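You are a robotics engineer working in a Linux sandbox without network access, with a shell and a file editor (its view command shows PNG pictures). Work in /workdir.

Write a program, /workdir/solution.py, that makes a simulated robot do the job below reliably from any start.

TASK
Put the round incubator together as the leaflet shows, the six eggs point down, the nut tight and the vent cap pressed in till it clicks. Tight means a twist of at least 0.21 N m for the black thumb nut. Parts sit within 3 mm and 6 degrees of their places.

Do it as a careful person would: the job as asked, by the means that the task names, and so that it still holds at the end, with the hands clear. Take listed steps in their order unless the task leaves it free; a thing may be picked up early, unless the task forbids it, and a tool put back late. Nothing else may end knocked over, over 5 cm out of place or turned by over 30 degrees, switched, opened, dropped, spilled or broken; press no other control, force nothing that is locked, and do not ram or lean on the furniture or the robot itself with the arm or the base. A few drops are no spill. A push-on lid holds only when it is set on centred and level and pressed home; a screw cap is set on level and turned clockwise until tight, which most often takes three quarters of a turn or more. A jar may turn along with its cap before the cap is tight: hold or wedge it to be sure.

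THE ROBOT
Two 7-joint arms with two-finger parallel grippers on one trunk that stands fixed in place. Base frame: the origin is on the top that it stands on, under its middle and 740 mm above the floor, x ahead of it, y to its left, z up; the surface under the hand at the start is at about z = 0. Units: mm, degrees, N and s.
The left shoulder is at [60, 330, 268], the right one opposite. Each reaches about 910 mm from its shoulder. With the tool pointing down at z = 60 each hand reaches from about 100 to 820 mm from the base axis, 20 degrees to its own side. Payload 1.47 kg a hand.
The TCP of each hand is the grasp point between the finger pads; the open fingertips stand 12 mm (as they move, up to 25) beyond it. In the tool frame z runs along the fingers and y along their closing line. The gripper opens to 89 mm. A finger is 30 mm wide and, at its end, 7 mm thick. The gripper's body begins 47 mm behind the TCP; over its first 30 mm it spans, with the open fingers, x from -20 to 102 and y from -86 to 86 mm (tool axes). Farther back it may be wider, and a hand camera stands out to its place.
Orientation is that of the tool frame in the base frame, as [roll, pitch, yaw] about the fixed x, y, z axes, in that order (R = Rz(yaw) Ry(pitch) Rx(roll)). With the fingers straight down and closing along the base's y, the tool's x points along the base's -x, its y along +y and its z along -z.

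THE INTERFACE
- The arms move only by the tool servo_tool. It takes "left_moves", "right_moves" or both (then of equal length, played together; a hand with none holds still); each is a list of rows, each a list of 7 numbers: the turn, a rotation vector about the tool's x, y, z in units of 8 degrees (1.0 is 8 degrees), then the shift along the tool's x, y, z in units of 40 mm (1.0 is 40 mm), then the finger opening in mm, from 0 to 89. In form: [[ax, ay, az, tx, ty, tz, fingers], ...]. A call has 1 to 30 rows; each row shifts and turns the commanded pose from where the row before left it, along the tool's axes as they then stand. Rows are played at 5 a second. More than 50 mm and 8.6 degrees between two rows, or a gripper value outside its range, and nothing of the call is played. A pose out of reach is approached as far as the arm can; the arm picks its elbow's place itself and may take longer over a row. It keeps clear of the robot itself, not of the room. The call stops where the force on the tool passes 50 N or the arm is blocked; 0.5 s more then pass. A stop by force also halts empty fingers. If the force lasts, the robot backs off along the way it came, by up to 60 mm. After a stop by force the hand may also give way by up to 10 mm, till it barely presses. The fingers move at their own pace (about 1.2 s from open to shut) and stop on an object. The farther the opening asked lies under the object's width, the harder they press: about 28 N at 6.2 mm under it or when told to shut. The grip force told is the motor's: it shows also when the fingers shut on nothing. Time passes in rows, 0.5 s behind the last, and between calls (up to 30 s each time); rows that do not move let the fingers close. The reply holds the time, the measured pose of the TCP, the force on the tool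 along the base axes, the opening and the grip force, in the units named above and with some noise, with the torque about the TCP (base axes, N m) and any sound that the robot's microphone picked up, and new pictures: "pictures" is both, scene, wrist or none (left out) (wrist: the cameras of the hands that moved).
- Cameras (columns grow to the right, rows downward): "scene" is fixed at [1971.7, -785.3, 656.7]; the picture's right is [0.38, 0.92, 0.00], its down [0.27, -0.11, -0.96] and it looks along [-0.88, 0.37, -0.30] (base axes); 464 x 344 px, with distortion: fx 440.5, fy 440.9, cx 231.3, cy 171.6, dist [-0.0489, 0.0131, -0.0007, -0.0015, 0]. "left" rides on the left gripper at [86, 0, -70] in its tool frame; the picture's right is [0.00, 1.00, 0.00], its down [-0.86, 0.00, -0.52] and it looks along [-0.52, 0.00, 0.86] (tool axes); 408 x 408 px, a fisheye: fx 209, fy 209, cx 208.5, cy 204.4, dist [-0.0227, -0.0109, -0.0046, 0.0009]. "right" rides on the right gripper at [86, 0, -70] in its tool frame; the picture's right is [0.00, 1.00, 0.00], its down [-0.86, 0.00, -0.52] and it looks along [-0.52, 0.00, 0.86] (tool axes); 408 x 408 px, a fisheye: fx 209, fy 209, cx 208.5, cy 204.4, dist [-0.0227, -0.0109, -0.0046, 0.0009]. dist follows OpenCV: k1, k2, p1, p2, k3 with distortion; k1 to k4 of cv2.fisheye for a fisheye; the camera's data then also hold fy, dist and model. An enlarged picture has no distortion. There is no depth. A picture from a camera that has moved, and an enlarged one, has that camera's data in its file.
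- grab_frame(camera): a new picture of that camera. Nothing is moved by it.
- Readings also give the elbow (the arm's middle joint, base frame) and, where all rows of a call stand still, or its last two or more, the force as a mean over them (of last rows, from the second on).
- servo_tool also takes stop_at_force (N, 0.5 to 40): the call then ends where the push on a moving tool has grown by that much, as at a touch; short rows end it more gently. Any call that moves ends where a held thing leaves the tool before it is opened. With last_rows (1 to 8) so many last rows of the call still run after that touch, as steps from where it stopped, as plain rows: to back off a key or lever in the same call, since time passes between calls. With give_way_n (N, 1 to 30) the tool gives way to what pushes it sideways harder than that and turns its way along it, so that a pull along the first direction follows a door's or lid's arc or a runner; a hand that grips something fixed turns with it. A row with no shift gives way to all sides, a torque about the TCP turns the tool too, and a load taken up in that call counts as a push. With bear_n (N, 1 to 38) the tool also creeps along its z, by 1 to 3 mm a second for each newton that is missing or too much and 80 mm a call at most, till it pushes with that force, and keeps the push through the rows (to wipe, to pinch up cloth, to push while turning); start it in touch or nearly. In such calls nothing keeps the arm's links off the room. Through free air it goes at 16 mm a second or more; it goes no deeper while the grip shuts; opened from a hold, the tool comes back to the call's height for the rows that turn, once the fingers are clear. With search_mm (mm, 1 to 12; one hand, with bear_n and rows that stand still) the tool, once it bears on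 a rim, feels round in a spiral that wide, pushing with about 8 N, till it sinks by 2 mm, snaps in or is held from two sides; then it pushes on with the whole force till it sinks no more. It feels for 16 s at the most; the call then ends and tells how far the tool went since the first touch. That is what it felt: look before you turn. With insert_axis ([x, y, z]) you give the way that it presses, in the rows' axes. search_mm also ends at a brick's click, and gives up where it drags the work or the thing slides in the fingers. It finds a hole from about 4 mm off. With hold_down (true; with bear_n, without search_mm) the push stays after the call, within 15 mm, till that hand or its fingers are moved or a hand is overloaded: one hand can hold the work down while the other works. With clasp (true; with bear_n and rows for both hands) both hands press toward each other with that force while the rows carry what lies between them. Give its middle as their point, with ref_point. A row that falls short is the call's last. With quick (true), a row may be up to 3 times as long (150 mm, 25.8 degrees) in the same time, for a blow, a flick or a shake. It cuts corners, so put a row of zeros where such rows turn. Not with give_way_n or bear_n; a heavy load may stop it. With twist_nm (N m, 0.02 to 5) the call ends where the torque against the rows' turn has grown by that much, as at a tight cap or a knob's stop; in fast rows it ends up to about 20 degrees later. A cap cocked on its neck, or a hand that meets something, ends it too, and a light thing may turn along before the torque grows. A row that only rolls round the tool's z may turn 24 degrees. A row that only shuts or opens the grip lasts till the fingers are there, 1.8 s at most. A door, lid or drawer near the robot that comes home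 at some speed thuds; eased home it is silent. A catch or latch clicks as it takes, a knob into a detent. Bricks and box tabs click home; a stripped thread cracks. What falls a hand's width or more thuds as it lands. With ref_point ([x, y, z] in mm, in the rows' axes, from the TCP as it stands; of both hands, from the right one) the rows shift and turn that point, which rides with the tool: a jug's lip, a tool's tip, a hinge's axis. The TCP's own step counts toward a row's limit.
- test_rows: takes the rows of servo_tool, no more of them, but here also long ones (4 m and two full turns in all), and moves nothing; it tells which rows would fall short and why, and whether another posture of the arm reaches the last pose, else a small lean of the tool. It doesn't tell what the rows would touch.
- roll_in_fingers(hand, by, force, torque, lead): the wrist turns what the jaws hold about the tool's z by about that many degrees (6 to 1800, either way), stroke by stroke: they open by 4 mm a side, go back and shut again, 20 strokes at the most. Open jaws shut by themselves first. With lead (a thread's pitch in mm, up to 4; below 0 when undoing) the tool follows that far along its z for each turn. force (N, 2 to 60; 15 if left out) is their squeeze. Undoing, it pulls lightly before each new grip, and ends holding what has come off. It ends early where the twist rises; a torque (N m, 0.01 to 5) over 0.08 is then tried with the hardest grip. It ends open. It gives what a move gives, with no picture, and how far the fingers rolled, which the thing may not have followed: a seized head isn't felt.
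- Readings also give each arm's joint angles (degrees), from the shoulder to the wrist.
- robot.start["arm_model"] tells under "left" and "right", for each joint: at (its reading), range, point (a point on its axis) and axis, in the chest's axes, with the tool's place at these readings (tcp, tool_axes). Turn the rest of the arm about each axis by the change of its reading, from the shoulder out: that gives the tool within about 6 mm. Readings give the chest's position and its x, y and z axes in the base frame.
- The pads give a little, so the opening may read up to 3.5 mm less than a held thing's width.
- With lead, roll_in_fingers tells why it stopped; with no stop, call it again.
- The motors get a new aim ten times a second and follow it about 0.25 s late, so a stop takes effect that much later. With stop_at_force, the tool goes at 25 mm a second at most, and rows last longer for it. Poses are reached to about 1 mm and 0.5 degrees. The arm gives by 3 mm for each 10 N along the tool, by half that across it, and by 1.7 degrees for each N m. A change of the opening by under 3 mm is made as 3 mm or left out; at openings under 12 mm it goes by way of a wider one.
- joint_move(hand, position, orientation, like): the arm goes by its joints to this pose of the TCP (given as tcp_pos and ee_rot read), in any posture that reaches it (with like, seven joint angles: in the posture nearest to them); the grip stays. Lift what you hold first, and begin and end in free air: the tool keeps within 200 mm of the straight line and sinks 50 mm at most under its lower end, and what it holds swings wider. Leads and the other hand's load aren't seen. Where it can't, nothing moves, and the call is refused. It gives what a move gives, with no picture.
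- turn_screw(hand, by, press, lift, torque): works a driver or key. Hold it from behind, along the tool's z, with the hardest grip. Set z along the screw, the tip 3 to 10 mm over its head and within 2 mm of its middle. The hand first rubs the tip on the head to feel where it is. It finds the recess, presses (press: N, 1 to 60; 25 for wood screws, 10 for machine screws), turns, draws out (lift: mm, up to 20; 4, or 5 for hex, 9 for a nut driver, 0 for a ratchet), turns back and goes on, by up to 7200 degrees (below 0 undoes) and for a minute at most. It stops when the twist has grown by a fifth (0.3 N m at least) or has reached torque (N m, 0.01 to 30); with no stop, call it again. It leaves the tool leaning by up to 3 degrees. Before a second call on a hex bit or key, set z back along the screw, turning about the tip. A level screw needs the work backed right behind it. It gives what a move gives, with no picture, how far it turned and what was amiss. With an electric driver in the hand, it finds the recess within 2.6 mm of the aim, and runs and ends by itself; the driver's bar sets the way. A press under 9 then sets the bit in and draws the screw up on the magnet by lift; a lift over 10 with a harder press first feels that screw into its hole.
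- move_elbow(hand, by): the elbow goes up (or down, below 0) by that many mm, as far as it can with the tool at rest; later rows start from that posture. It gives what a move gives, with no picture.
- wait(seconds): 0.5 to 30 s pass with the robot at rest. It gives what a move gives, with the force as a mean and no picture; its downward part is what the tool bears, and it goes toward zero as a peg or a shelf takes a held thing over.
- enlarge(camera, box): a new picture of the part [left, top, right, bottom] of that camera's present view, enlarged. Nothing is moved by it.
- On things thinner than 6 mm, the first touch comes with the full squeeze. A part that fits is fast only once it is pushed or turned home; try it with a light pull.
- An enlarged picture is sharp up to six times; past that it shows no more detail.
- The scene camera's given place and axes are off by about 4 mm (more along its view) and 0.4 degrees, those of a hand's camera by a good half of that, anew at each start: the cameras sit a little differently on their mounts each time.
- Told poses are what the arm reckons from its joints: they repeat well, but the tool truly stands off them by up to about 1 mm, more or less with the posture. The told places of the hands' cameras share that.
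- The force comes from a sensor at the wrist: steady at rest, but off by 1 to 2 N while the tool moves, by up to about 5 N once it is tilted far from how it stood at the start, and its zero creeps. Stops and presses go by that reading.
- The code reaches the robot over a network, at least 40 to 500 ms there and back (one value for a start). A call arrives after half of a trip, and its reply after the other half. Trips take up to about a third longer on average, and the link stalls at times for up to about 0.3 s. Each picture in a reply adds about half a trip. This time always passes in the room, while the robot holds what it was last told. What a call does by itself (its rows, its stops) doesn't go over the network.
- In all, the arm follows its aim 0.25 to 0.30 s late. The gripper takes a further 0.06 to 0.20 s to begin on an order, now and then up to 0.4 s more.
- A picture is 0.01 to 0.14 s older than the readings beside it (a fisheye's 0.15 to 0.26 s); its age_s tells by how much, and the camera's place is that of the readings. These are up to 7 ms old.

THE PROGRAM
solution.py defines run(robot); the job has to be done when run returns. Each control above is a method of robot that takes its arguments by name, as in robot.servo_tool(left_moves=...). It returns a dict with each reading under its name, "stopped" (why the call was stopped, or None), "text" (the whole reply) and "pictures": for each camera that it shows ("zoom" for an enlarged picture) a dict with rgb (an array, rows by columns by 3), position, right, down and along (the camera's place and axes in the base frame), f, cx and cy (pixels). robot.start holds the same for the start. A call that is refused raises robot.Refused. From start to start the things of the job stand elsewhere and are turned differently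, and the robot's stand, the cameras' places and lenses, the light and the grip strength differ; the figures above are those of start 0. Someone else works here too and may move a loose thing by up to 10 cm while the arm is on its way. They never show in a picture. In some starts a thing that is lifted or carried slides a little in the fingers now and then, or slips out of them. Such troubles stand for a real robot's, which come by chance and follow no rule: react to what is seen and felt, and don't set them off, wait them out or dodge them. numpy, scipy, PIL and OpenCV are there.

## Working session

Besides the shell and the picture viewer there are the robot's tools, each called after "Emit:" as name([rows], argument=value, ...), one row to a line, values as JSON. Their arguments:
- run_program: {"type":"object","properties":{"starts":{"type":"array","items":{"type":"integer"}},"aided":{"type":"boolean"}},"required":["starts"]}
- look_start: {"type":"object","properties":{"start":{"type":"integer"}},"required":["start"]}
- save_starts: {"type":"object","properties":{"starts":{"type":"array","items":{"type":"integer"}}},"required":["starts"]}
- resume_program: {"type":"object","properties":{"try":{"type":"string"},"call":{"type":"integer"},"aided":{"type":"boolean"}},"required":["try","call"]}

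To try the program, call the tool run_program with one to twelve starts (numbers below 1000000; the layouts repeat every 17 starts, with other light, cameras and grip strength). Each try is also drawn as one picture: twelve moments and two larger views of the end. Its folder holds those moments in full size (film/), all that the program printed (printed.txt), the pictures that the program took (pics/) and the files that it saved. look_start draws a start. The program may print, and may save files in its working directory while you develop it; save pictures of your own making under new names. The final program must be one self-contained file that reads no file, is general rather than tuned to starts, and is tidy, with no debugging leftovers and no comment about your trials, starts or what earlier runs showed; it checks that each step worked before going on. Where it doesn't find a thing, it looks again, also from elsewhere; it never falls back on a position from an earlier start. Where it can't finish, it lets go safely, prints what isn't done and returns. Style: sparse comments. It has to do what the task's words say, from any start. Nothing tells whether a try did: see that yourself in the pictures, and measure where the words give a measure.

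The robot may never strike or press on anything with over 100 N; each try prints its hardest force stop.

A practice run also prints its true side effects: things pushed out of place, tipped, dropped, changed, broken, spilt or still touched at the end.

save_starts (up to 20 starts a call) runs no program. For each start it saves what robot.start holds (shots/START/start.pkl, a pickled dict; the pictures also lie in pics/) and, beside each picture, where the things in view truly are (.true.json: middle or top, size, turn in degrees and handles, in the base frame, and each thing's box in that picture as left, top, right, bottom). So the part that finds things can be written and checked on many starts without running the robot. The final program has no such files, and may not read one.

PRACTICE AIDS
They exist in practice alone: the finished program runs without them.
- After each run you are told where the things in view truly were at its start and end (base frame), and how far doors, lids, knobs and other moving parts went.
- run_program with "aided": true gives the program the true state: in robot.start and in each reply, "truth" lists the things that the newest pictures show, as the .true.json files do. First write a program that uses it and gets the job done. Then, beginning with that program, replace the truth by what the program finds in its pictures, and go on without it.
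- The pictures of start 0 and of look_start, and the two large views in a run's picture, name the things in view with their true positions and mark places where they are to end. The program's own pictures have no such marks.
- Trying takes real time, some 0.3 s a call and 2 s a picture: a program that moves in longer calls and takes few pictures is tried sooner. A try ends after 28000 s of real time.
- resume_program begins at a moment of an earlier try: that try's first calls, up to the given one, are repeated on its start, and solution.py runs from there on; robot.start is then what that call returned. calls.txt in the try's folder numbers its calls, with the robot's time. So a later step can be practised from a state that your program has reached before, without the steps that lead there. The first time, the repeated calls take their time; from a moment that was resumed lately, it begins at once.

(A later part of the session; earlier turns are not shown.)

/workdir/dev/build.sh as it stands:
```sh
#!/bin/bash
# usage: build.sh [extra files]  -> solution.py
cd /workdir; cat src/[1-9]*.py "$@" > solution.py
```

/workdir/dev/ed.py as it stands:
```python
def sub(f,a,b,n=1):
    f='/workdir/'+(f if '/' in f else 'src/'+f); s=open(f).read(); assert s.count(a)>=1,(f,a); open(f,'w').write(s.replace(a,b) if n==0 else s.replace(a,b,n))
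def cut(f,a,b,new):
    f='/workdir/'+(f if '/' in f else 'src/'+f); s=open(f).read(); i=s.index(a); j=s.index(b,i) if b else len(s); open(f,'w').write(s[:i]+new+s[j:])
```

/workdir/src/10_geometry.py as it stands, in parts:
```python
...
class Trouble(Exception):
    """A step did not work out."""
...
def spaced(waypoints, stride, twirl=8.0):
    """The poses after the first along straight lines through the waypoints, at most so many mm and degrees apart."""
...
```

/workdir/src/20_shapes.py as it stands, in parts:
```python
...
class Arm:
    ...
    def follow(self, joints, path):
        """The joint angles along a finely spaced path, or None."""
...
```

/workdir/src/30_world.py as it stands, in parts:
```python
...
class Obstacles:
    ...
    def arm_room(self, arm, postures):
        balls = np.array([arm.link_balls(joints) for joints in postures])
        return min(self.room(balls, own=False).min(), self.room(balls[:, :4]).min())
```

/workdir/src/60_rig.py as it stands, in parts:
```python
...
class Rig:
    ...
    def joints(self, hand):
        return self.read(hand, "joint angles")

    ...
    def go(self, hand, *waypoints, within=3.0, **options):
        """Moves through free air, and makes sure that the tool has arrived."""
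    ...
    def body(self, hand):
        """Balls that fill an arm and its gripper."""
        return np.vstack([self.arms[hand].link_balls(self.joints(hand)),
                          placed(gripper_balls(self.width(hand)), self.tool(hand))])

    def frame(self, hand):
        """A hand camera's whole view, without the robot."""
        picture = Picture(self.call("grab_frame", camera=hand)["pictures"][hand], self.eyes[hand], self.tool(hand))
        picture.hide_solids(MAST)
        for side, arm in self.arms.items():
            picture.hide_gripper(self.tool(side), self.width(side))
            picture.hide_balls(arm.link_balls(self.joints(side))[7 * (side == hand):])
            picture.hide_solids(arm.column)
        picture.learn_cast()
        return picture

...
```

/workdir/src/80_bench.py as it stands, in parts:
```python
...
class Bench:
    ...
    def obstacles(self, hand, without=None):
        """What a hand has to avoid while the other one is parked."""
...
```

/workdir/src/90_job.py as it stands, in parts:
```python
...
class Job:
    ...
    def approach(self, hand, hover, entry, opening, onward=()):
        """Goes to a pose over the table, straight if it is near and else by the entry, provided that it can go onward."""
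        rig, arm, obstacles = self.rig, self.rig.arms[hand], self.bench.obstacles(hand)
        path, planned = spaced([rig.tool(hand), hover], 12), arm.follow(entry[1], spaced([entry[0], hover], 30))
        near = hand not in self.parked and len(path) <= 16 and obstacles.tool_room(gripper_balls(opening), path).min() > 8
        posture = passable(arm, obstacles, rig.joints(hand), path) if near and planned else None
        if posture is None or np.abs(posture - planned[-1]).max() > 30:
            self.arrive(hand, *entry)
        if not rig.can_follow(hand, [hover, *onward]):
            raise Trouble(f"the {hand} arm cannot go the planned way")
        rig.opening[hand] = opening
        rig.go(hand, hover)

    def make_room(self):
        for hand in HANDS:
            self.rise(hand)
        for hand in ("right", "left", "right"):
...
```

View /tmp/a.png

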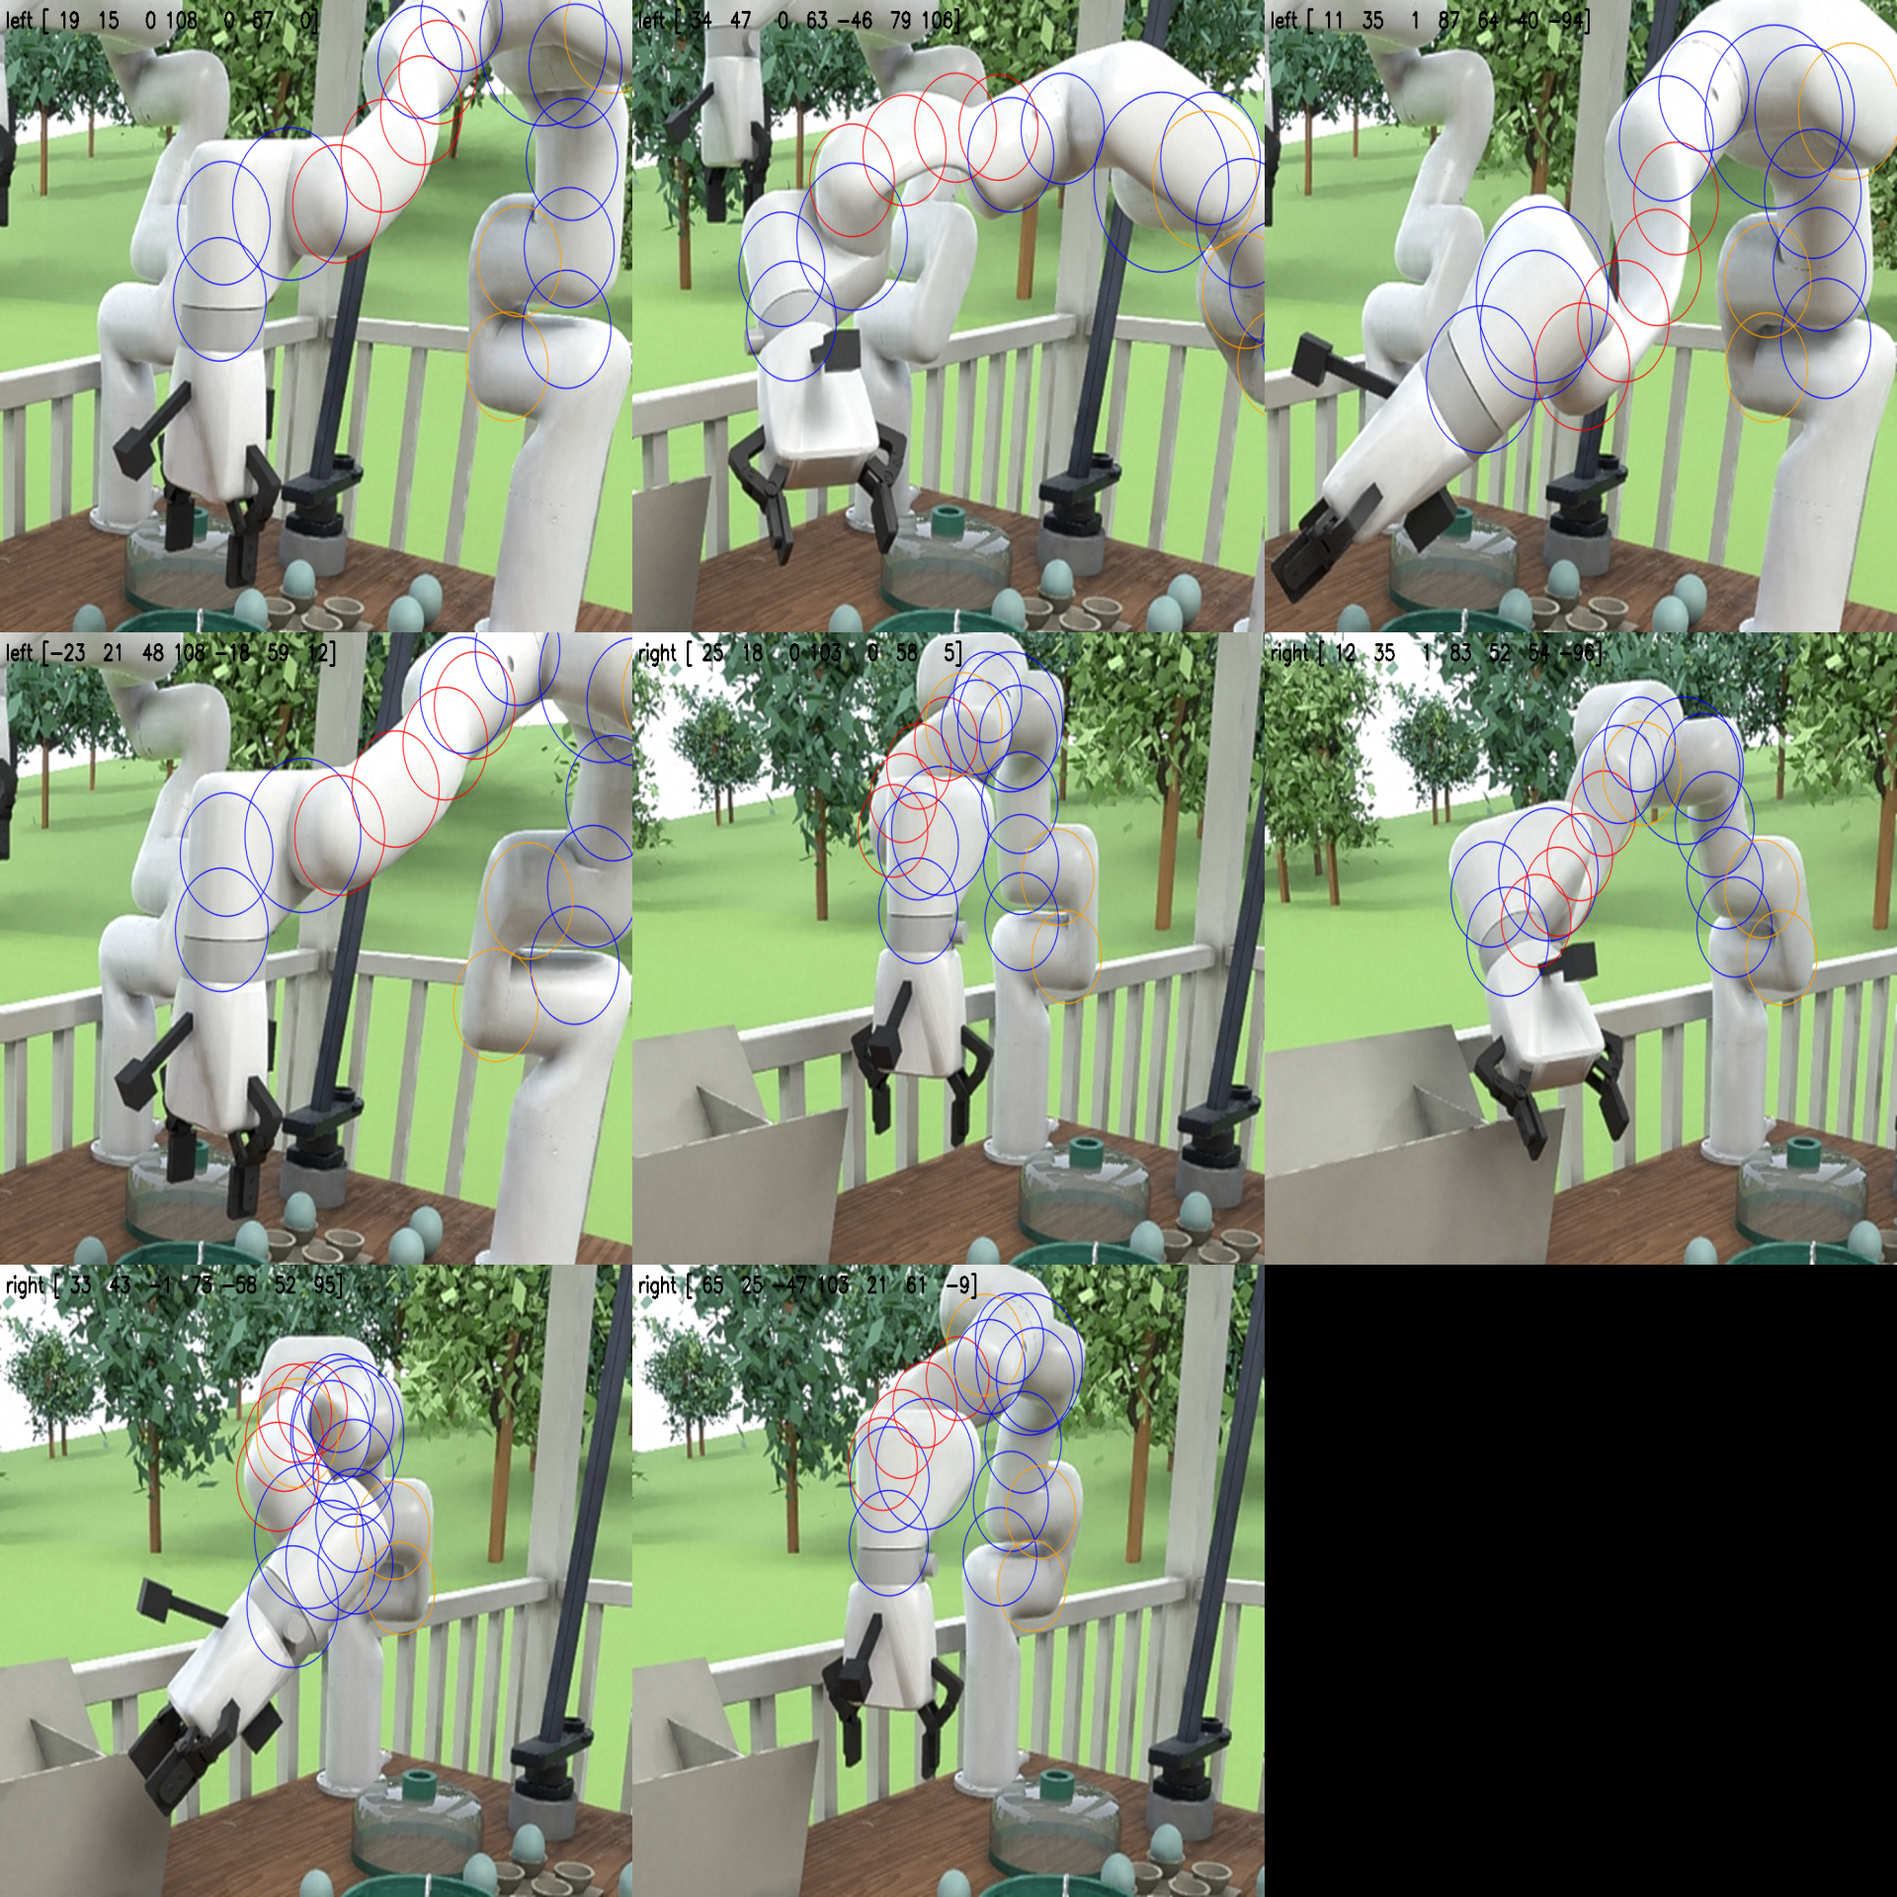

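```bash
cd /workdir && python - <<'E'
import sys; sys.path.insert(0,'dev')
from ed import *
sub('src/90_job.py','''        rig.opening[hand] = opening
        rig.go(hand, hover)
''','''        rig.opening[hand] = opening
        rig.go(hand, hover)
        postures = arm.follow(rig.joints(hand), spaced([hover, *onward[:1]], 25))
        if postures and obstacles.arm_room(arm, postures) < 0:
            raise Trouble(f"the {hand} arm would not stay clear on its way down")
''')
E
cat dev/t8.py; grep -n "def body" -A4 src/60_rig.py; grep -n "\.body(" src/*.py
```

```text
from pics import *
import time,sys
from t2 import true_things
class FakeRig:
    def __init__(s,st): s.arms={h:Arm(st['arm_model'][h],st) for h in HANDS}
def bench_of(s):
    P,e=load(s); T=true_things(s); st=pickle.load(open(RUNS[s]+'/start.pkl','rb'))
    P=[p for p in P if p.name!='sv_scene' and p.name[-1] not in '01']
    b=Bench(FakeRig(st)); b.table=Table(P); b.stand=find_stand(P,b.table)
    for k,L in T.items():
        for t in L:
            if k=='leaflet': continue
            c=np.array(t['centre'],float)
            if k=='base': p=shift(*(c[:2]-polar(8,t['yaw']-90)[:2]))@turn(z=t['yaw']-90)
            elif t['tilt']>5: p=shift(*c)@turn(z={1:135,12:60}.get(s,0))@turn(y=t['tilt'])@shift(z=-27.5)
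            else: p=shift(*c[:2],max(0,t['foot_top_z'][0]))@turn(z=t['yaw'])
            b.things.append(Thing(k,p))
    return b
if __name__=='__main__':
  for s in map(int,sys.argv[1:]):
    b=bench_of(s); line=f'{s}: '; t0=time.time()
    for k in SEATS:
        n=0
        while (loose:=[t for t in b.named(k) if t.seat is None]) and n<12:
            n+=1; t1=time.time()
            p=b.plan(loose)
            if not p:
                line+=f'[FAIL {k} {[t.pose[:2,3].round() for t in loose]} {time.time()-t1:.0f}s] '
                for t in loose: b.things.remove(t)
                break
            t=p.thing; tool=t.pose@p.grasp
            line+=f"{k[:3]}{p.hand[0].upper()}{np.sign(tool[2,0])*lean_of(tool):.0f}{'' if p.final else '>'+str(p.goal[:2,3].round())}{'(%ds)'%(time.time()-t1) if time.time()-t1>2 else ''} "
            t.pose=p.goal
            if p.final: t.seat=inverse(b.base.pose)@p.goal
    print(line,round(time.time()-t0))
90:    def body(self, hand):
91-        """Balls that fill an arm and its gripper."""
92-        return np.vstack([self.arms[hand].link_balls(self.joints(hand)),
93-                          placed(gripper_balls(self.width(hand)), self.tool(hand))])
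94-
```

```bash
cd /workdir && python - <<'E'
import sys; sys.path.insert(0,'dev')
from ed import *
cut('src/60_rig.py','    def body(self, hand):','    def frame(self, hand):','')
E
cd dev; export OMP_NUM_THREADS=1 OPENBLAS_NUM_THREADS=1; (python t8.py 0 1 2 3 4 5 6 7 > /tmp/t8a.txt 2>&1 &); timeout 570 python t8.py 8 9 10 11 12 13 14 15 16 > /tmp/t8b.txt 2>&1; sleep 3; cat /tmp/t8a.txt /tmp/t8b.txt
```

```text
0: potL0 potR0 potL-12(12s) carR0(7s) nutR0 eggR0 eggR0 eggR0 eggR0 eggR0 eggR24 domL0(4s) capR-42>[ 200. -200.] capR-24(2s)  38
1: potR0 potL0 potL0 carL36>[660. 200.](4s) carL0(6s) nutL0 eggL4 eggL0 eggL0 eggL-24(2s) eggL-12(2s) eggL28>[686. 207.](6s) eggL42>[660. 220.] eggL0 domR0(3s) capL24  39
2: potL0 potL12 potL24(2s) carR24(6s) nutL0 eggR0 eggL0 eggL0 eggL-12 eggL-12 eggL-24(3s) domR0(5s) capL24  29
3: potL0 potL12 potL45>[680. 180.] potL0 carL12(5s) nutR24 eggR0 eggL0 eggL0 eggL-12 eggL-24 eggL12(2s) domR0(5s) capR0  30
4: potL0 potL24 potL53>[680. 180.] potL0(2s) carR0(7s) nutL0 eggL0 eggR0 eggL0 eggL0(2s) eggL-24 eggL45>[320. 240.](2s) eggL0 domR0(5s) capL0  33
5: potL0 potL0 potL12(2s) carL60>[620. 300.](6s) carL0(7s) nutL24 eggR0 eggL0 eggL0 eggL0 eggL-12(2s) eggL-24(2s) domR0(5s) capL0  37
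6: potR0 potL0 [FAIL pot [array([898., 190.])] 0s] [FAIL carousel [array([654., -11.])] 0s] nutL24 eggR0 eggL0 eggL0 eggL0 eggL-12 eggR-24(9s) domR0(3s) capL0  25
7: potL0 potL0 potL24(2s) carL0(7s) nutL12 eggR0 eggL0 eggL0 eggL0 eggL-24 eggL-24(2s) domR0(5s) capL60>[600. 100.] capL0  30
8: potR0 potR-24(2s) potR-24(3s) carR0(9s) nutL-36>[200. 120.] nutL0(2s) eggR0 eggR0 eggR0 eggR0 eggR0 eggR24 domL0(4s) capR-42>[ 200. -180.] capR-12(2s)  38
9: potR0 potR-24 potL12(4s) carL0(11s) nutR24(2s) eggR0 eggR0 eggR0 eggR0 eggR0 eggR24 domL12(5s) capR-12(2s)  34
10: potL12 potL0 potL0 carR24(7s) nutL60>[680. 260.] nutL0 eggL0 eggR0 eggL0 eggL0 eggL-12 eggL-24(2s) domR0(6s) capL24  29
11: potL0 potL24 potL60>[680. 180.] potL0 carL24(6s) nutL0 eggL0 eggL0 eggL-12 eggL0 eggL-24 eggL-36>[320. 260.] eggL0 domR0(5s) capL53>[680. 180.] capL0  30
12: potL12 potL53>[660. 160.] potL0 potL60>[680. 180.] potL0(2s) carR12(6s) nutL0 eggL0 eggR0 eggR0 eggL0 eggL0(2s) eggL-24>[320. 300.] eggL0 domR0(6s) capR24  34
13: potR0 potL12(2s) potR60>[ 640. -100.] potR0 carL24(7s) nutR24 eggL0 eggL0 eggL0 eggL0(2s) eggL-12 eggL-12(2s) domR0(5s) capL24  33
14: potL0 potL0 potL0(2s) carR12(6s) nutR24 eggL0 eggL0 eggL-12 eggL-12(2s) eggL-12 eggL-42>[200. 260.] eggL-24(2s) domR0(4s) capL53>[660. 120.] capL0  33
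15: potL0 potL0 potR60>[680. 200.] potL0 carL12(7s) nutL12 eggL0 eggL0 eggL0 eggL-24 eggL0 eggL-24 domL0(6s) capL53>[660. 120.] capL0  29
16: potR0(2s) potL-24(4s) potR-42>[ 200. -100.](2s) potR0(2s) carL0(11s) nutR-12(2s) eggR0 eggR0 eggR-12 eggR0(5s) eggR0 eggR0(2s) domR0(3s) capR-24(2s)  45
```

```bash
cd /workdir && dev/build.sh dev/dbg.py
```

```text
(no output)
```

Emit:
run_program(starts=[195,215,201,203,204,197], aided=true)

```text
start 195: the program ran to its end; ended at 871 s after 569 calls; force stops 0; side effects: none; picture: runs/062_start195/film.png
truly, at the start (base frame, mm): round incubator base middle [410.0, 20.0, 46.0], turned 86.0 degrees; water pot middle [12.0, -164.0, 13.0], turned 162.0 degrees; water pot middle [231.0, -306.0, 13.0], turned -97.0 degrees; water pot middle [322.0, -151.0, 13.0], turned 56.0 degrees; egg carousel middle [165.0, -74.0, 17.0], turned -2.0 degrees; hatching egg middle [476.0, -328.0, 27.0], turned 84.0 degrees; hatching egg middle [592.0, -292.0, 27.0], turned -116.0 degrees; hatching egg middle [702.0, -244.0, 27.0], turned -74.0 degrees; hatching egg middle [465.0, -152.0, 27.0], turned 20.0 degrees; hatching egg middle [392.0, -158.0, 27.0], turned -15.0 degrees; hatching egg middle [829.0, -134.0, 27.0], turned -122.0 degrees; clear dome middle [662.0, 84.0, 48.0], turned -4.0 degrees; black thumb nut middle [69.0, 196.0, 9.0], turned -127.0 degrees; vent cap middle [43.0, -236.0, 13.0], turned 63.0 degrees; leaflet middle [452.0, 305.0, 133.0], turned -1.0 degrees; hatching egg holder middle [655.0, -100.0, 13.0], turned 0.0 degrees
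truly, at the end (base frame, mm): round incubator base middle [410.0, 20.0, 46.0], turned 86.0 degrees; egg carousel middle [403.0, 20.0, 59.0], turned -34.0 degrees; hatching egg middle [476.0, -328.0, 27.0], turned 84.0 degrees; hatching egg middle [592.0, -292.0, 27.0], turned -116.0 degrees; hatching egg middle [702.0, -244.0, 27.0], turned -74.0 degrees; hatching egg middle [465.0, -152.0, 27.0], turned 20.0 degrees; hatching egg middle [392.0, -158.0, 27.0], turned -15.0 degrees; hatching egg middle [829.0, -134.0, 27.0], turned -122.0 degrees; clear dome middle [662.0, 84.0, 48.0], turned -4.0 degrees; black thumb nut middle [200.0, 95.0, 13.0], turned 6.0 degrees; vent cap middle [43.0, -236.0, 13.0], turned 63.0 degrees; leaflet middle [452.0, 305.0, 133.0], turned -1.0 degrees
the left hand did not get through: stopped in row 6 (left hand): the held thing left the tool; the commanded pose is now the measured one
the nut is not where it was expected
the nut is not where it was expected
the nut is not where it was expected
the nut is not where it was expected
the nut is not where it was expected
the nut is not where it was expected
the nut is not where it was expected
the nut is not where it was expected
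the nut is not where it was expected
Not done: put the nut on; tighten the nut; put the eggs in; put the dome on; put the cap in; press the cap home

start 215: the program ran to its end; ended at 990 s after 559 calls; force stops 0; side effects: none; picture: runs/062_start215/film.png
truly, at the start (base frame, mm): round incubator base middle [480.0, 100.0, 46.0], turned -92.0 degrees; water pot middle [631.0, 203.0, 13.0], turned 6.0 degrees; water pot middle [831.0, 216.0, 13.0], turned -22.0 degrees; water pot middle [904.0, 186.0, 13.0], turned -32.0 degrees; egg carousel middle [704.0, 8.0, 17.0], turned -179.0 degrees; hatching egg middle [311.0, 67.0, 31.0], turned 180.0 degrees; hatching egg middle [180.0, 215.0, 27.0], turned -109.0 degrees; hatching egg middle [179.0, 67.0, 31.0], turned 180.0 degrees; hatching egg middle [302.0, 290.0, 27.0], turned -85.0 degrees; hatching egg middle [486.0, -60.0, 27.0], turned -29.0 degrees; hatching egg middle [93.0, 207.0, 27.0], turned -53.0 degrees; clear dome middle [233.0, -80.0, 48.0], turned -180.0 degrees; black thumb nut middle [677.0, 273.0, 9.0], turned -83.0 degrees; vent cap middle [867.0, 22.0, 13.0], turned -37.0 degrees; hatching egg holder middle [245.0, 100.0, 13.0], turned 180.0 degrees; leaflet middle [803.0, -343.0, 130.0], turned -6.0 degrees
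truly, at the end (base frame, mm): round incubator base middle [480.0, 100.0, 46.0], turned -92.0 degrees; egg carousel middle [488.0, 101.0, 59.0], turned -152.0 degrees; hatching egg middle [439.0, 131.0, 73.0], turned -167.0 degrees; hatching egg middle [491.0, 158.0, 73.0], turned -51.0 degrees; hatching egg middle [437.0, 73.0, 73.0], turned -168.0 degrees; hatching egg middle [540.0, 127.0, 73.0], turned -88.0 degrees; hatching egg middle [486.0, 43.0, 73.0], turned -31.0 degrees; hatching egg middle [538.0, 70.0, 73.0], turned -11.0 degrees; clear dome middle [488.0, 101.0, 96.0], turned 178.0 degrees; black thumb nut middle [488.0, 100.0, 85.0], turned -118.0 degrees; vent cap middle [488.0, 101.0, 146.0], turned -54.0 degrees
the base is not where it was expected
twist 0.4
The incubator is put together.

start 201: the program ran to its end; ended at 882 s after 460 calls; force stops 0; side effects: none; picture: runs/062_start201/film.png
truly, at the start (base frame, mm): round incubator base middle [434.0, -70.0, 46.0], turned 5.0 degrees; water pot middle [491.0, 131.0, 13.0], turned -173.0 degrees; water pot middle [599.0, 183.0, 13.0], turned -166.0 degrees; water pot middle [616.0, 275.0, 13.0], turned 119.0 degrees; egg carousel middle [656.0, -2.0, 17.0], turned 175.0 degrees; hatching egg middle [268.0, 65.0, 31.0], turned -178.0 degrees; hatching egg middle [41.0, 211.0, 27.0], turned 174.0 degrees; hatching egg middle [374.0, 202.0, 27.0], turned -66.0 degrees; hatching egg middle [274.0, 318.0, 27.0], turned -12.0 degrees; hatching egg middle [287.0, 253.0, 27.0], turned 0.0 degrees; hatching egg middle [134.0, 127.0, 31.0], turned -178.0 degrees; clear dome middle [183.0, -95.0, 48.0], turned 176.0 degrees; black thumb nut middle [785.0, -102.0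, 9.0], turned -121.0 degrees; vent cap middle [857.0, 108.0, 13.0], turned -104.0 degrees; leaflet middle [430.0, -319.0, 133.0], turned -180.0 degrees; hatching egg holder middle [201.0, 96.0, 13.0], turned -178.0 degrees
truly, at the end (base frame, mm): round incubator base middle [434.0, -70.0, 46.0], turned 5.0 degrees; water pot middle [386.0, -40.0, 27.0], turned 177.0 degrees; water pot middle [475.0, -33.0, 27.0], turned -132.0 degrees; water pot middle [438.0, -114.0, 27.0], turned 63.0 degrees; egg carousel middle [433.0, -62.0, 59.0], turned -175.0 degrees; hatching egg middle [400.0, -15.0, 73.0], turned -174.0 degrees; hatching egg middle [465.0, -110.0, 73.0], turned 179.0 degrees; hatching egg middle [491.0, -58.0, 73.0], turned -91.0 degrees; hatching egg middle [458.0, -9.0, 73.0], turned -24.0 degrees; hatching egg middle [376.0, -67.0, 73.0], turned 50.0 degrees; hatching egg middle [409.0, -115.0, 73.0], turned -25.0 degrees; clear dome middle [433.0, -61.0, 96.0], turned 151.0 degrees; black thumb nut middle [433.0, -62.0, 85.0], turned -113.0 degrees; vent cap middle [433.0, -61.0, 146.0], turned -129.0 degrees; leaflet middle [430.0, -319.0, 133.0], turned -180.0 degrees
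the pot is not where it was expected
twist 0.4
The incubator is put together.

start 203: the program ran to its end; ended at 1053 s after 585 calls; force stops 0; side effects: none; picture: runs/062_start203/film.png
truly, at the start (base frame, mm): round incubator base middle [330.0, -193.0, 46.0], turned -45.0 degrees; water pot middle [156.0, -253.0, 13.0], turned -33.0 degrees; water pot middle [376.0, -25.0, 13.0], turned -66.0 degrees; water pot middle [120.0, 198.0, 13.0], turned -36.0 degrees; egg carousel middle [233.0, 57.0, 17.0], turned -66.0 degrees; hatching egg middle [480.0, -59.0, 27.0], turned 146.0 degrees; hatching egg middle [618.0, -511.0, 27.0], turned -119.0 degrees; hatching egg middle [247.0, -384.0, 27.0], turned 120.0 degrees; hatching egg middle [403.0, -604.0, 27.0], turned -24.0 degrees; hatching egg middle [491.0, -149.0, 27.0], turned 43.0 degrees; hatching egg middle [341.0, -445.0, 27.0], turned 24.0 degrees; clear dome middle [587.0, -247.0, 48.0], turned -45.0 degrees; black thumb nut middle [114.0, -108.0, 9.0], turned 79.0 degrees; vent cap middle [35.0, -176.0, 13.0], turned -62.0 degrees; leaflet middle [589.0, 47.0, 133.0], turned -44.0 degrees; hatching egg holder middle [463.0, -392.0, 13.0], turned -45.0 degrees
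truly, at the end (base frame, mm): round incubator base middle [331.0, -193.0, 46.0], turned -45.0 degrees; water pot middle [299.0, -224.0, 27.0], turned -2.0 degrees; water pot middle [323.0, -138.0, 27.0], turned -20.0 degrees; egg carousel middle [336.0, -187.0, 59.0], turned -105.0 degrees; hatching egg middle [321.0, -243.0, 73.0], turned 144.0 degrees; hatching egg middle [351.0, -132.0, 73.0], turned -104.0 degrees; hatching egg middle [280.0, -202.0, 73.0], turned 120.0 degrees; hatching egg middle [377.0, -228.0, 73.0], turned 49.0 degrees; hatching egg middle [392.0, -172.0, 73.0], turned 73.0 degrees; hatching egg middle [295.0, -146.0, 73.0], turned 130.0 degrees; clear dome middle [337.0, -187.0, 96.0], turned -45.0 degrees; black thumb nut middle [336.0, -187.0, 85.0], turned 22.0 degrees; vent cap middle [337.0, -187.0, 146.0], turned -44.0 degrees; hatching egg holder middle [463.0, -392.0, 13.0], turned -45.0 degrees
the pot did not go in
twist 0.39
the right hand did not get through: stopped in row 6 (right hand): the held thing left the tool; the commanded pose is now the measured one
the cap is not where it was expected
the cap is not where it was expected
The incubator is put together.

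start 204: the program ran to its end; ended at 918 s after 500 calls; force stops 0; side effects: none; picture: runs/062_start204/film.png
truly, at the start (base frame, mm): round incubator base middle [420.0, -53.0, 46.0], turned 0.0 degrees; water pot middle [429.0, 99.0, 13.0], turned -82.0 degrees; water pot middle [416.0, -295.0, 13.0], turned 166.0 degrees; water pot middle [52.0, 111.0, 13.0], turned 13.0 degrees; egg carousel middle [181.0, -25.0, 17.0], turned -7.0 degrees; hatching egg middle [589.0, -67.0, 31.0], turned 0.0 degrees; hatching egg middle [672.0, -195.0, 27.0], turned 57.0 degrees; hatching egg middle [517.0, -274.0, 27.0], turned -169.0 degrees; hatching egg middle [802.0, -112.0, 27.0], turned -90.0 degrees; hatching egg middle [692.0, -321.0, 27.0], turned 13.0 degrees; hatching egg middle [425.0, -220.0, 27.0], turned -91.0 degrees; clear dome middle [634.0, 80.0, 48.0], turned -1.0 degrees; black thumb nut middle [328.0, -311.0, 9.0], turned 57.0 degrees; vent cap middle [48.0, -239.0, 13.0], turned 148.0 degrees; hatching egg holder middle [655.0, -100.0, 13.0], turned 0.0 degrees; leaflet middle [423.0, 314.0, 133.0], turned 0.0 degrees
truly, at the end (base frame, mm): round incubator base middle [420.0, -53.0, 46.0], turned 0.0 degrees; egg carousel middle [420.0, -45.0, 59.0], turned -59.0 degrees; hatching egg middle [479.0, -44.0, 73.0], turned 1.0 degrees; hatching egg middle [391.0, 5.0, 73.0], turned 119.0 degrees; hatching egg middle [363.0, -46.0, 73.0], turned 161.0 degrees; hatching egg middle [449.0, 5.0, 73.0], turned -44.0 degrees; hatching egg middle [451.0, -95.0, 73.0], turned 29.0 degrees; hatching egg middle [393.0, -96.0, 73.0], turned -75.0 degrees; clear dome middle [421.0, -45.0, 96.0], turned -15.0 degrees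; black thumb nut middle [420.0, -45.0, 85.0], turned 76.0 degrees; vent cap middle [421.0, -45.0, 146.0], turned 151.0 degrees; leaflet middle [423.0, 314.0, 133.0], turned 0.0 degrees
the pot is not where it was expected
twist 0.38
the cap is not where it was expected
The incubator is put together.

start 197: the program ran to its end; ended at 1763 s after 902 calls; force stops 0; side effects: none; picture: runs/062_start197/film.png
truly, at the start (base frame, mm): round incubator base middle [494.0, 57.0, 46.0], turned -180.0 degrees; water pot middle [585.0, 341.0, 13.0], turned 142.0 degrees; water pot middle [678.0, 211.0, 13.0], turned -119.0 degrees; water pot middle [710.0, 124.0, 13.0], turned 155.0 degrees; egg carousel middle [733.0, -67.0, 17.0], turned 178.0 degrees; hatching egg middle [586.0, 209.0, 27.0], turned -140.0 degrees; hatching egg middle [467.0, -131.0, 27.0], turned 6.0 degrees; hatching egg middle [234.0, 210.0, 27.0], turned 147.0 degrees; hatching egg middle [330.0, 119.0, 31.0], turned -180.0 degrees; hatching egg middle [460.0, 255.0, 27.0], turned -176.0 degrees; hatching egg middle [144.0, 211.0, 27.0], turned -160.0 degrees; clear dome middle [247.0, -89.0, 48.0], turned 180.0 degrees; black thumb nut middle [885.0, 93.0, 9.0], turned 53.0 degrees; vent cap middle [848.0, 216.0, 13.0], turned -41.0 degrees; leaflet middle [464.0, -316.0, 133.0], turned -180.0 degrees; hatching egg holder middle [264.0, 86.0, 13.0], turned -180.0 degrees
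truly, at the end (base frame, mm): round incubator base middle [494.0, 57.0, 46.0], turned -180.0 degrees; egg carousel middle [495.0, 49.0, 59.0], turned 180.0 degrees; hatching egg middle [553.0, 48.0, 73.0], turned -155.0 degrees; hatching egg middle [465.0, -1.0, 73.0], turned 5.0 degrees; hatching egg middle [436.0, 49.0, 73.0], turned 72.0 degrees; hatching egg middle [466.0, 99.0, 73.0], turned -180.0 degrees; hatching egg middle [524.0, 99.0, 73.0], turned -179.0 degrees; hatching egg middle [523.0, -2.0, 73.0], turned 123.0 degrees; clear dome middle [357.0, -69.0, 76.0], turned 171.0 degrees; black thumb nut middle [494.0, 49.0, 85.0], turned 10.0 degrees; vent cap middle [848.0, 216.0, 13.0], turned -41.0 degrees; leaflet middle [464.0, -316.0, 133.0], turned -180.0 degrees
the base is not where it was expected
twist 0.4
the right hand did not get through: stopped in row 13 (right hand): the held thing left the tool; the commanded pose is now the measured one
the dome is not where it was expected
the dome is not where it was expected
the dome is not where it was expected
the dome is not where it was expected
the dome is not where it was expected
the dome is not where it was expected
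the dome is not where it was expected
the dome is not where it was expected
the dome is not where it was expected
Not done: put the dome on; put the cap in; press the cap home
```

```bash
cd /workdir; grep -A45 -m1 "PLAN nut" runs/062_start195/log.txt | cut -c1-260; echo ......; grep -A50 -m1 "PLAN dome" runs/062_start197/log.txt | cut -c1-260
```

```text
 268.6 #161 PLAN nut left [ 69.7 196.5   0. ] tilt 0.0 yaw 0.0 lean 36 heading -75 -> [200. 120.   0.] tilt 0.0 yaw 0.0 relay
 279.7 #167   examine 1 nut 0.9 [ 69.7 196.6   0. ] tilt 0.0 yaw 0.0 moved [-0.06  0.07  0.  ]
 283.9 #170   measure nut [0.87 0.87] [ 69.5 197.7  -0. ] tilt 0.0 yaw 0.0 moved [-0.14  1.07 -0.  ]
 285.9 #171   take True 30.8 16.6
 287.6 #172     servo_tool {} stopped: stopped in row 6 (left hand): the held thing left the tool heard: None
 287.6 #172       truth black thumb nut [108.0, 194.0, 13.0] tilt 47 yaw -79.0
 287.6 #172 !! mount the left hand did not get through: stopped in row 6 (left hand): the held thing left the tool; the commanded pose is now the measured one
 296.4 #178   examine 1 nut 0.73 [108.9 195.1   0. ] tilt 0.0 yaw 0.0 moved [ 0. -0.  0.]
 296.4 #178   find_on_table nut True [108.9 195.1   0. ] tilt 0.0 yaw 0.0
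 296.4 #178   find_again nut [108.9 195.1   0. ] tilt 0.0 yaw 0.0
 296.4 #178 PLAN nut left [108.9 195.1   0. ] tilt 0.0 yaw 0.0 lean 36 heading -75 -> [200. 120.   0.] tilt 0.0 yaw 0.0 relay
 301.7 #182   examine 1 nut 0.48 [103.2 184.7  15.2] tilt 89.5 yaw -33.3 moved [ -5.68 -10.45  15.21]
 301.7 #182 !! take the nut is not where it was expected
 309.7 #187   examine 1 nut 0.69 [108.9 194.9   0. ] tilt 0.0 yaw 0.0 moved [-0.03 -0.    0.  ]
 309.7 #187   find_on_table nut True [108.9 194.9   0. ] tilt 0.0 yaw 0.0
 309.7 #187   find_again nut [108.9 194.9   0. ] tilt 0.0 yaw 0.0
 309.7 #187 PLAN nut left [108.9 194.9   0. ] tilt 0.0 yaw 0.0 lean 36 heading -30 -> [200. 120.   0.] tilt 0.0 yaw -30.0 relay
 314.8 #191   examine 1 nut 0.65 [116.4 184.1  15.4] tilt 90.5 yaw 30.9 moved [  7.46 -10.73  15.38]
 314.8 #191   examine 1 nut 0.65 [116.4 184.1  15.4] tilt 90.5 yaw 30.9 moved [ 0.01 -0.   -0.  ]
 314.8 #191   book nut False
 314.8 #191   take False 48.4 0.0
 314.8 #191 PLAN nut left [116.4 184.1  15.4] tilt 90.5 yaw 30.9 lean 30 heading -59 -> [207.7 104.6  15.4] tilt 90.5 yaw 120.9 relay
 318.5 #194   examine 2 nut 0.57 [117.5 185.   15.2] tilt 89.6 yaw 38.0 moved [ 1.12  0.91 -0.14]
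 323.4 #197   measure nut [0.53 0.53] [116.5 186.6  15.2] tilt 89.6 yaw 38.0 moved [-0.99  1.58  0.  ]
 325.4 #198   take True 32.5 19.3
 329.1 #199       truth black thumb nut [199.0, 97.0, 44.0] tilt 49 yaw 6.0
 329.1 #200   hold [0.58 0.47 0.47] [ 0.5   0.07 -0.29 -0.    0.01  0.  ] width 31.6
 332.2 #202       truth black thumb nut [199.0, 96.0, 18.0] tilt 49 yaw 5.0
 336.6 #206     servo_tool {'stop_at_force': 4.5} stopped: stopped in row 4 (left hand): touch heard: None
 336.6 #206       truth black thumb nut [199.0, 96.0, 14.0] tilt 50 yaw 5.0
 336.6 #206   lower [ 0.41 -0.11  0.09] [-1.8  1.7  1. ]
 337.8 #207       truth black thumb nut [200.0, 95.0, 13.0] tilt 47 yaw 6.0
 339.0 #208 PLAN nut left [208.1 104.5  15.4] tilt 90.5 yaw 120.9 lean 30 heading 31 -> [402.1  19.4  82. ] tilt 0.0 yaw 130.7 final
 347.4 #213   examine 1 nut 0.42 [201.4 110.6  15.4] tilt 90.6 yaw 170.4 moved [-6.78  6.04  0.02]
 347.4 #213 !! take the nut is not where it was expected
 355.3 #218   examine 1 nut 0.7 [202.8 111.8  15.2] tilt 89.6 yaw -16.1 moved [ 3.37 12.2  15.24]
 355.3 #218   find_on_table nut True [202.8 111.8  15.2] tilt 89.6 yaw -16.1
 355.3 #218   find_again nut [202.8 111.8  15.2] tilt 89.6 yaw -16.1
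 355.3 #218 PLAN nut left [202.8 111.8  15.2] tilt 89.6 yaw -16.1 lean 30 heading -106 -> [402.1  19.4  82. ] tilt 0.0 yaw -19.3 final
 365.1 #222   examine 1 nut 0.53 [205.  102.5  15.3] tilt 89.7 yaw -91.6 moved [ 2.23 -9.35  0.01]
 379.4 #236   examine 4 nut 0.45 [199.7  98.5   0. ] tilt 0.0 yaw -91.6 moved [ -5.31  -3.99 -15.26]
 379.4 #236 !! take the nut is not where it was expected
 386.8 #240   examine 1 nut 0.71 [198.6 100.    0. ] tilt 0.0 yaw 0.0 moved [-0.  0.  0.]
 386.8 #240   find_on_table nut True [198.6 100.    0. ] tilt 0.0 yaw 0.0
 386.8 #240   find_again nut [198.6 100.    0. ] tilt 0.0 yaw 0.0
 386.8 #240 PLAN nut left [198.6 100.    0. ] tilt 0.0 yaw 0.0 lean 0 heading -60 -> [402.1  19.4  82. ] tilt 0.0 yaw 10.7 final
......
 937.2 #419 PLAN dome right [248.  -88.7   0. ] tilt 0.0 yaw 0.0 lean 0 heading 45 -> [494.6  49.   48. ] tilt 0.0 yaw 0.1 final
 952.7 #425   examine 1 dome 0.93 [247.1 -90.1   0. ] tilt 0.0 yaw 0.0 moved [-0.92 -1.32  0.  ]
 958.0 #428   measure dome [0.88 0.88] [247.1 -90.3   0. ] tilt 0.0 yaw 0.0 moved [-0.05 -0.19  0.  ]
 960.9 #429   take True 46.5 22.3
 964.2 #430     servo_tool {} stopped: stopped in row 13 (right hand): the held thing left the tool heard: None
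 964.2 #430       truth hatching egg [436.0, 49.0, 73.0] tilt 0 yaw 72.0
 964.2 #430       truth clear dome [357.0, -69.0, 76.0] tilt 19 yaw 171.0
 964.2 #430 !! mount the right hand did not get through: stopped in row 13 (right hand): the held thing left the tool; the commanded pose is now the measured one
 997.0 #451   any_way dome 0.62 from [344.58 -74.97 103.  ] middle [346.86 -79.09 109.54] [366.6 -61.1  28.8] tilt 18.3 yaw -3.0
 997.0 #451   book dome False
 997.0 #451   find_on_base dome True [366.6 -61.1  28.8] tilt 18.3 yaw -3.0
 997.0 #451   find_again dome [366.6 -61.1  28.8] tilt 18.3 yaw -3.0
 997.0 #451 PLAN dome left [366.6 -61.1  28.8] tilt 18.3 yaw -3.0 lean 8 heading -122 -> [494.6  49.   48. ] tilt 0.0 yaw 90.1 final
1013.9 #457   examine 1 dome 0.16 [358.8 -68.9   0. ] tilt 0.0 yaw -3.0 moved [ -7.85  -7.83 -28.84]
1013.9 #457 !! take the dome is not where it was expected
1021.0 #461   find_on_table dome False [366.6 -61.1  28.8] tilt 18.3 yaw -3.0
1037.4 #474   any_way dome 0.44 from [344.58 -78.97  97.  ] middle [347.5  -78.27 102.63] [354.6 -70.5  18.3] tilt 7.1 yaw -0.4
1037.4 #474   find_on_base dome False [366.6 -61.1  28.8] tilt 18.3 yaw -3.0
1096.5 #512 stock [('base', [495.0, 49.0], 0), ('carousel', [495.0, 49.0], 0), ('pot', [540.0, 23.0], 0), ('pot', [494.0, 101.0], 0), ('pot', [450.0, 23.0], 0), ('egg', [523.0, 99.0], 0), ('egg', [553.0, 49.0], 0), ('egg', [437.0, 49.0], 0), ('egg', [466.0, -1
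1096.5 #512   find_again dome [366.6 -61.1  28.8] tilt 18.3 yaw -3.0
1096.5 #512 PLAN dome right [352.  -74.4   0. ] tilt 0.0 yaw 0.0 lean 0 heading 45 -> [494.6  49.   48. ] tilt 0.0 yaw 0.1 final
1114.5 #516   examine 1 dome 0.14 [346.1 -78.9   0. ] tilt 0.0 yaw 0.0 moved [-5.88 -4.49  0.  ]
1114.5 #516 !! take the dome is not where it was expected
1122.0 #520   examine 1 dome 0.39 [348.  -76.6   0. ] tilt 0.0 yaw 0.0 moved [-0.  0.  0.]
1122.0 #520   find_on_table dome False [352.  -74.4   0. ] tilt 0.0 yaw 0.0
1139.6 #533   any_way dome 0.56 from [344.58 -74.97 103.  ] middle [347.58 -78.43 107.62] [368.8 -59.6  27.5] tilt 19.5 yaw -3.4
1139.6 #533   book dome False
1139.6 #533   find_on_base dome True [368.8 -59.6  27.5] tilt 19.5 yaw -3.4
1139.6 #533   find_again dome [368.8 -59.6  27.5] tilt 19.5 yaw -3.4
1139.6 #533 PLAN dome left [368.8 -59.6  27.5] tilt 19.5 yaw -3.4 lean 8 heading 43 -> [494.6  49.   48. ] tilt 0.0 yaw -74.9 final
1157.9 #539   examine 1 dome 0.19 [347.6 -80.7   0. ] tilt 0.0 yaw -3.4 moved [-21.22 -21.14 -27.49]
1157.9 #539 !! take the dome is not where it was expected
1165.3 #543   examine 1 dome 0.53 [343.9 -79.6   0. ] tilt 0.0 yaw 0.0 moved [ 0. -0.  0.]
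1165.3 #543   find_on_table dome True [343.9 -79.6   0. ] tilt 0.0 yaw 0.0
1165.3 #543   find_again dome [343.9 -79.6   0. ] tilt 0.0 yaw 0.0
1165.3 #543 PLAN dome right [343.9 -79.6   0. ] tilt 0.0 yaw 0.0 lean 0 heading 45 -> [494.6  49.   48. ] tilt 0.0 yaw 0.1 final
1179.1 #548   examine 1 dome 0.21 [333.8 -84.7   0. ] tilt 0.0 yaw 0.0 moved [-10.07  -5.06   0.  ]
1179.1 #548 !! take the dome is not where it was expected
1186.3 #552   examine 1 dome 0.49 [341.9 -80.8   0. ] tilt 0.0 yaw 0.0 moved [-0.02 -0.    0.  ]
1186.3 #552   find_on_table dome True [341.9 -80.8   0. ] tilt 0.0 yaw 0.0
1186.3 #552   find_again dome [341.9 -80.8   0. ] tilt 0.0 yaw 0.0
1186.3 #552 PLAN dome left [341.9 -80.8   0. ] tilt 0.0 yaw 0.0 lean 0 heading -60 -> [494.6  49.   48. ] tilt 0.0 yaw 15.1 final
1197.8 #557   examine 1 dome 0.19 [344.4 -65.5   0. ] tilt 0.0 yaw 0.0 moved [ 2.49 15.28  0.  ]
1197.8 #557 !! take the dome is not where it was expected
1205.1 #561   examine 1 dome 0.61 [344.5 -72.5   0. ] tilt 0.0 yaw 0.0 moved [ 0. -0.  0.]
1205.1 #561   find_on_table dome True [344.5 -72.5   0. ] tilt 0.0 yaw 0.0
1205.1 #561   find_again dome [344.5 -72.5   0. ] tilt 0.0 yaw 0.0
1205.1 #561 PLAN dome right [344.5 -72.5   0. ] tilt 0.0 yaw 0.0 lean 0 heading 45 -> [494.6  49.   48. ] tilt 0.0 yaw 0.1 final
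1217.9 #566   examine 1 dome 0.17 [346.5 -78.2   0. ] tilt 0.0 yaw 0.0 moved [ 2.03 -5.72  0.  ]
1217.9 #566 !! take the dome is not where it was expected
1225.4 #570   find_on_table dome False [344.5 -72.5   0. ] tilt 0.0 yaw 0.0
```

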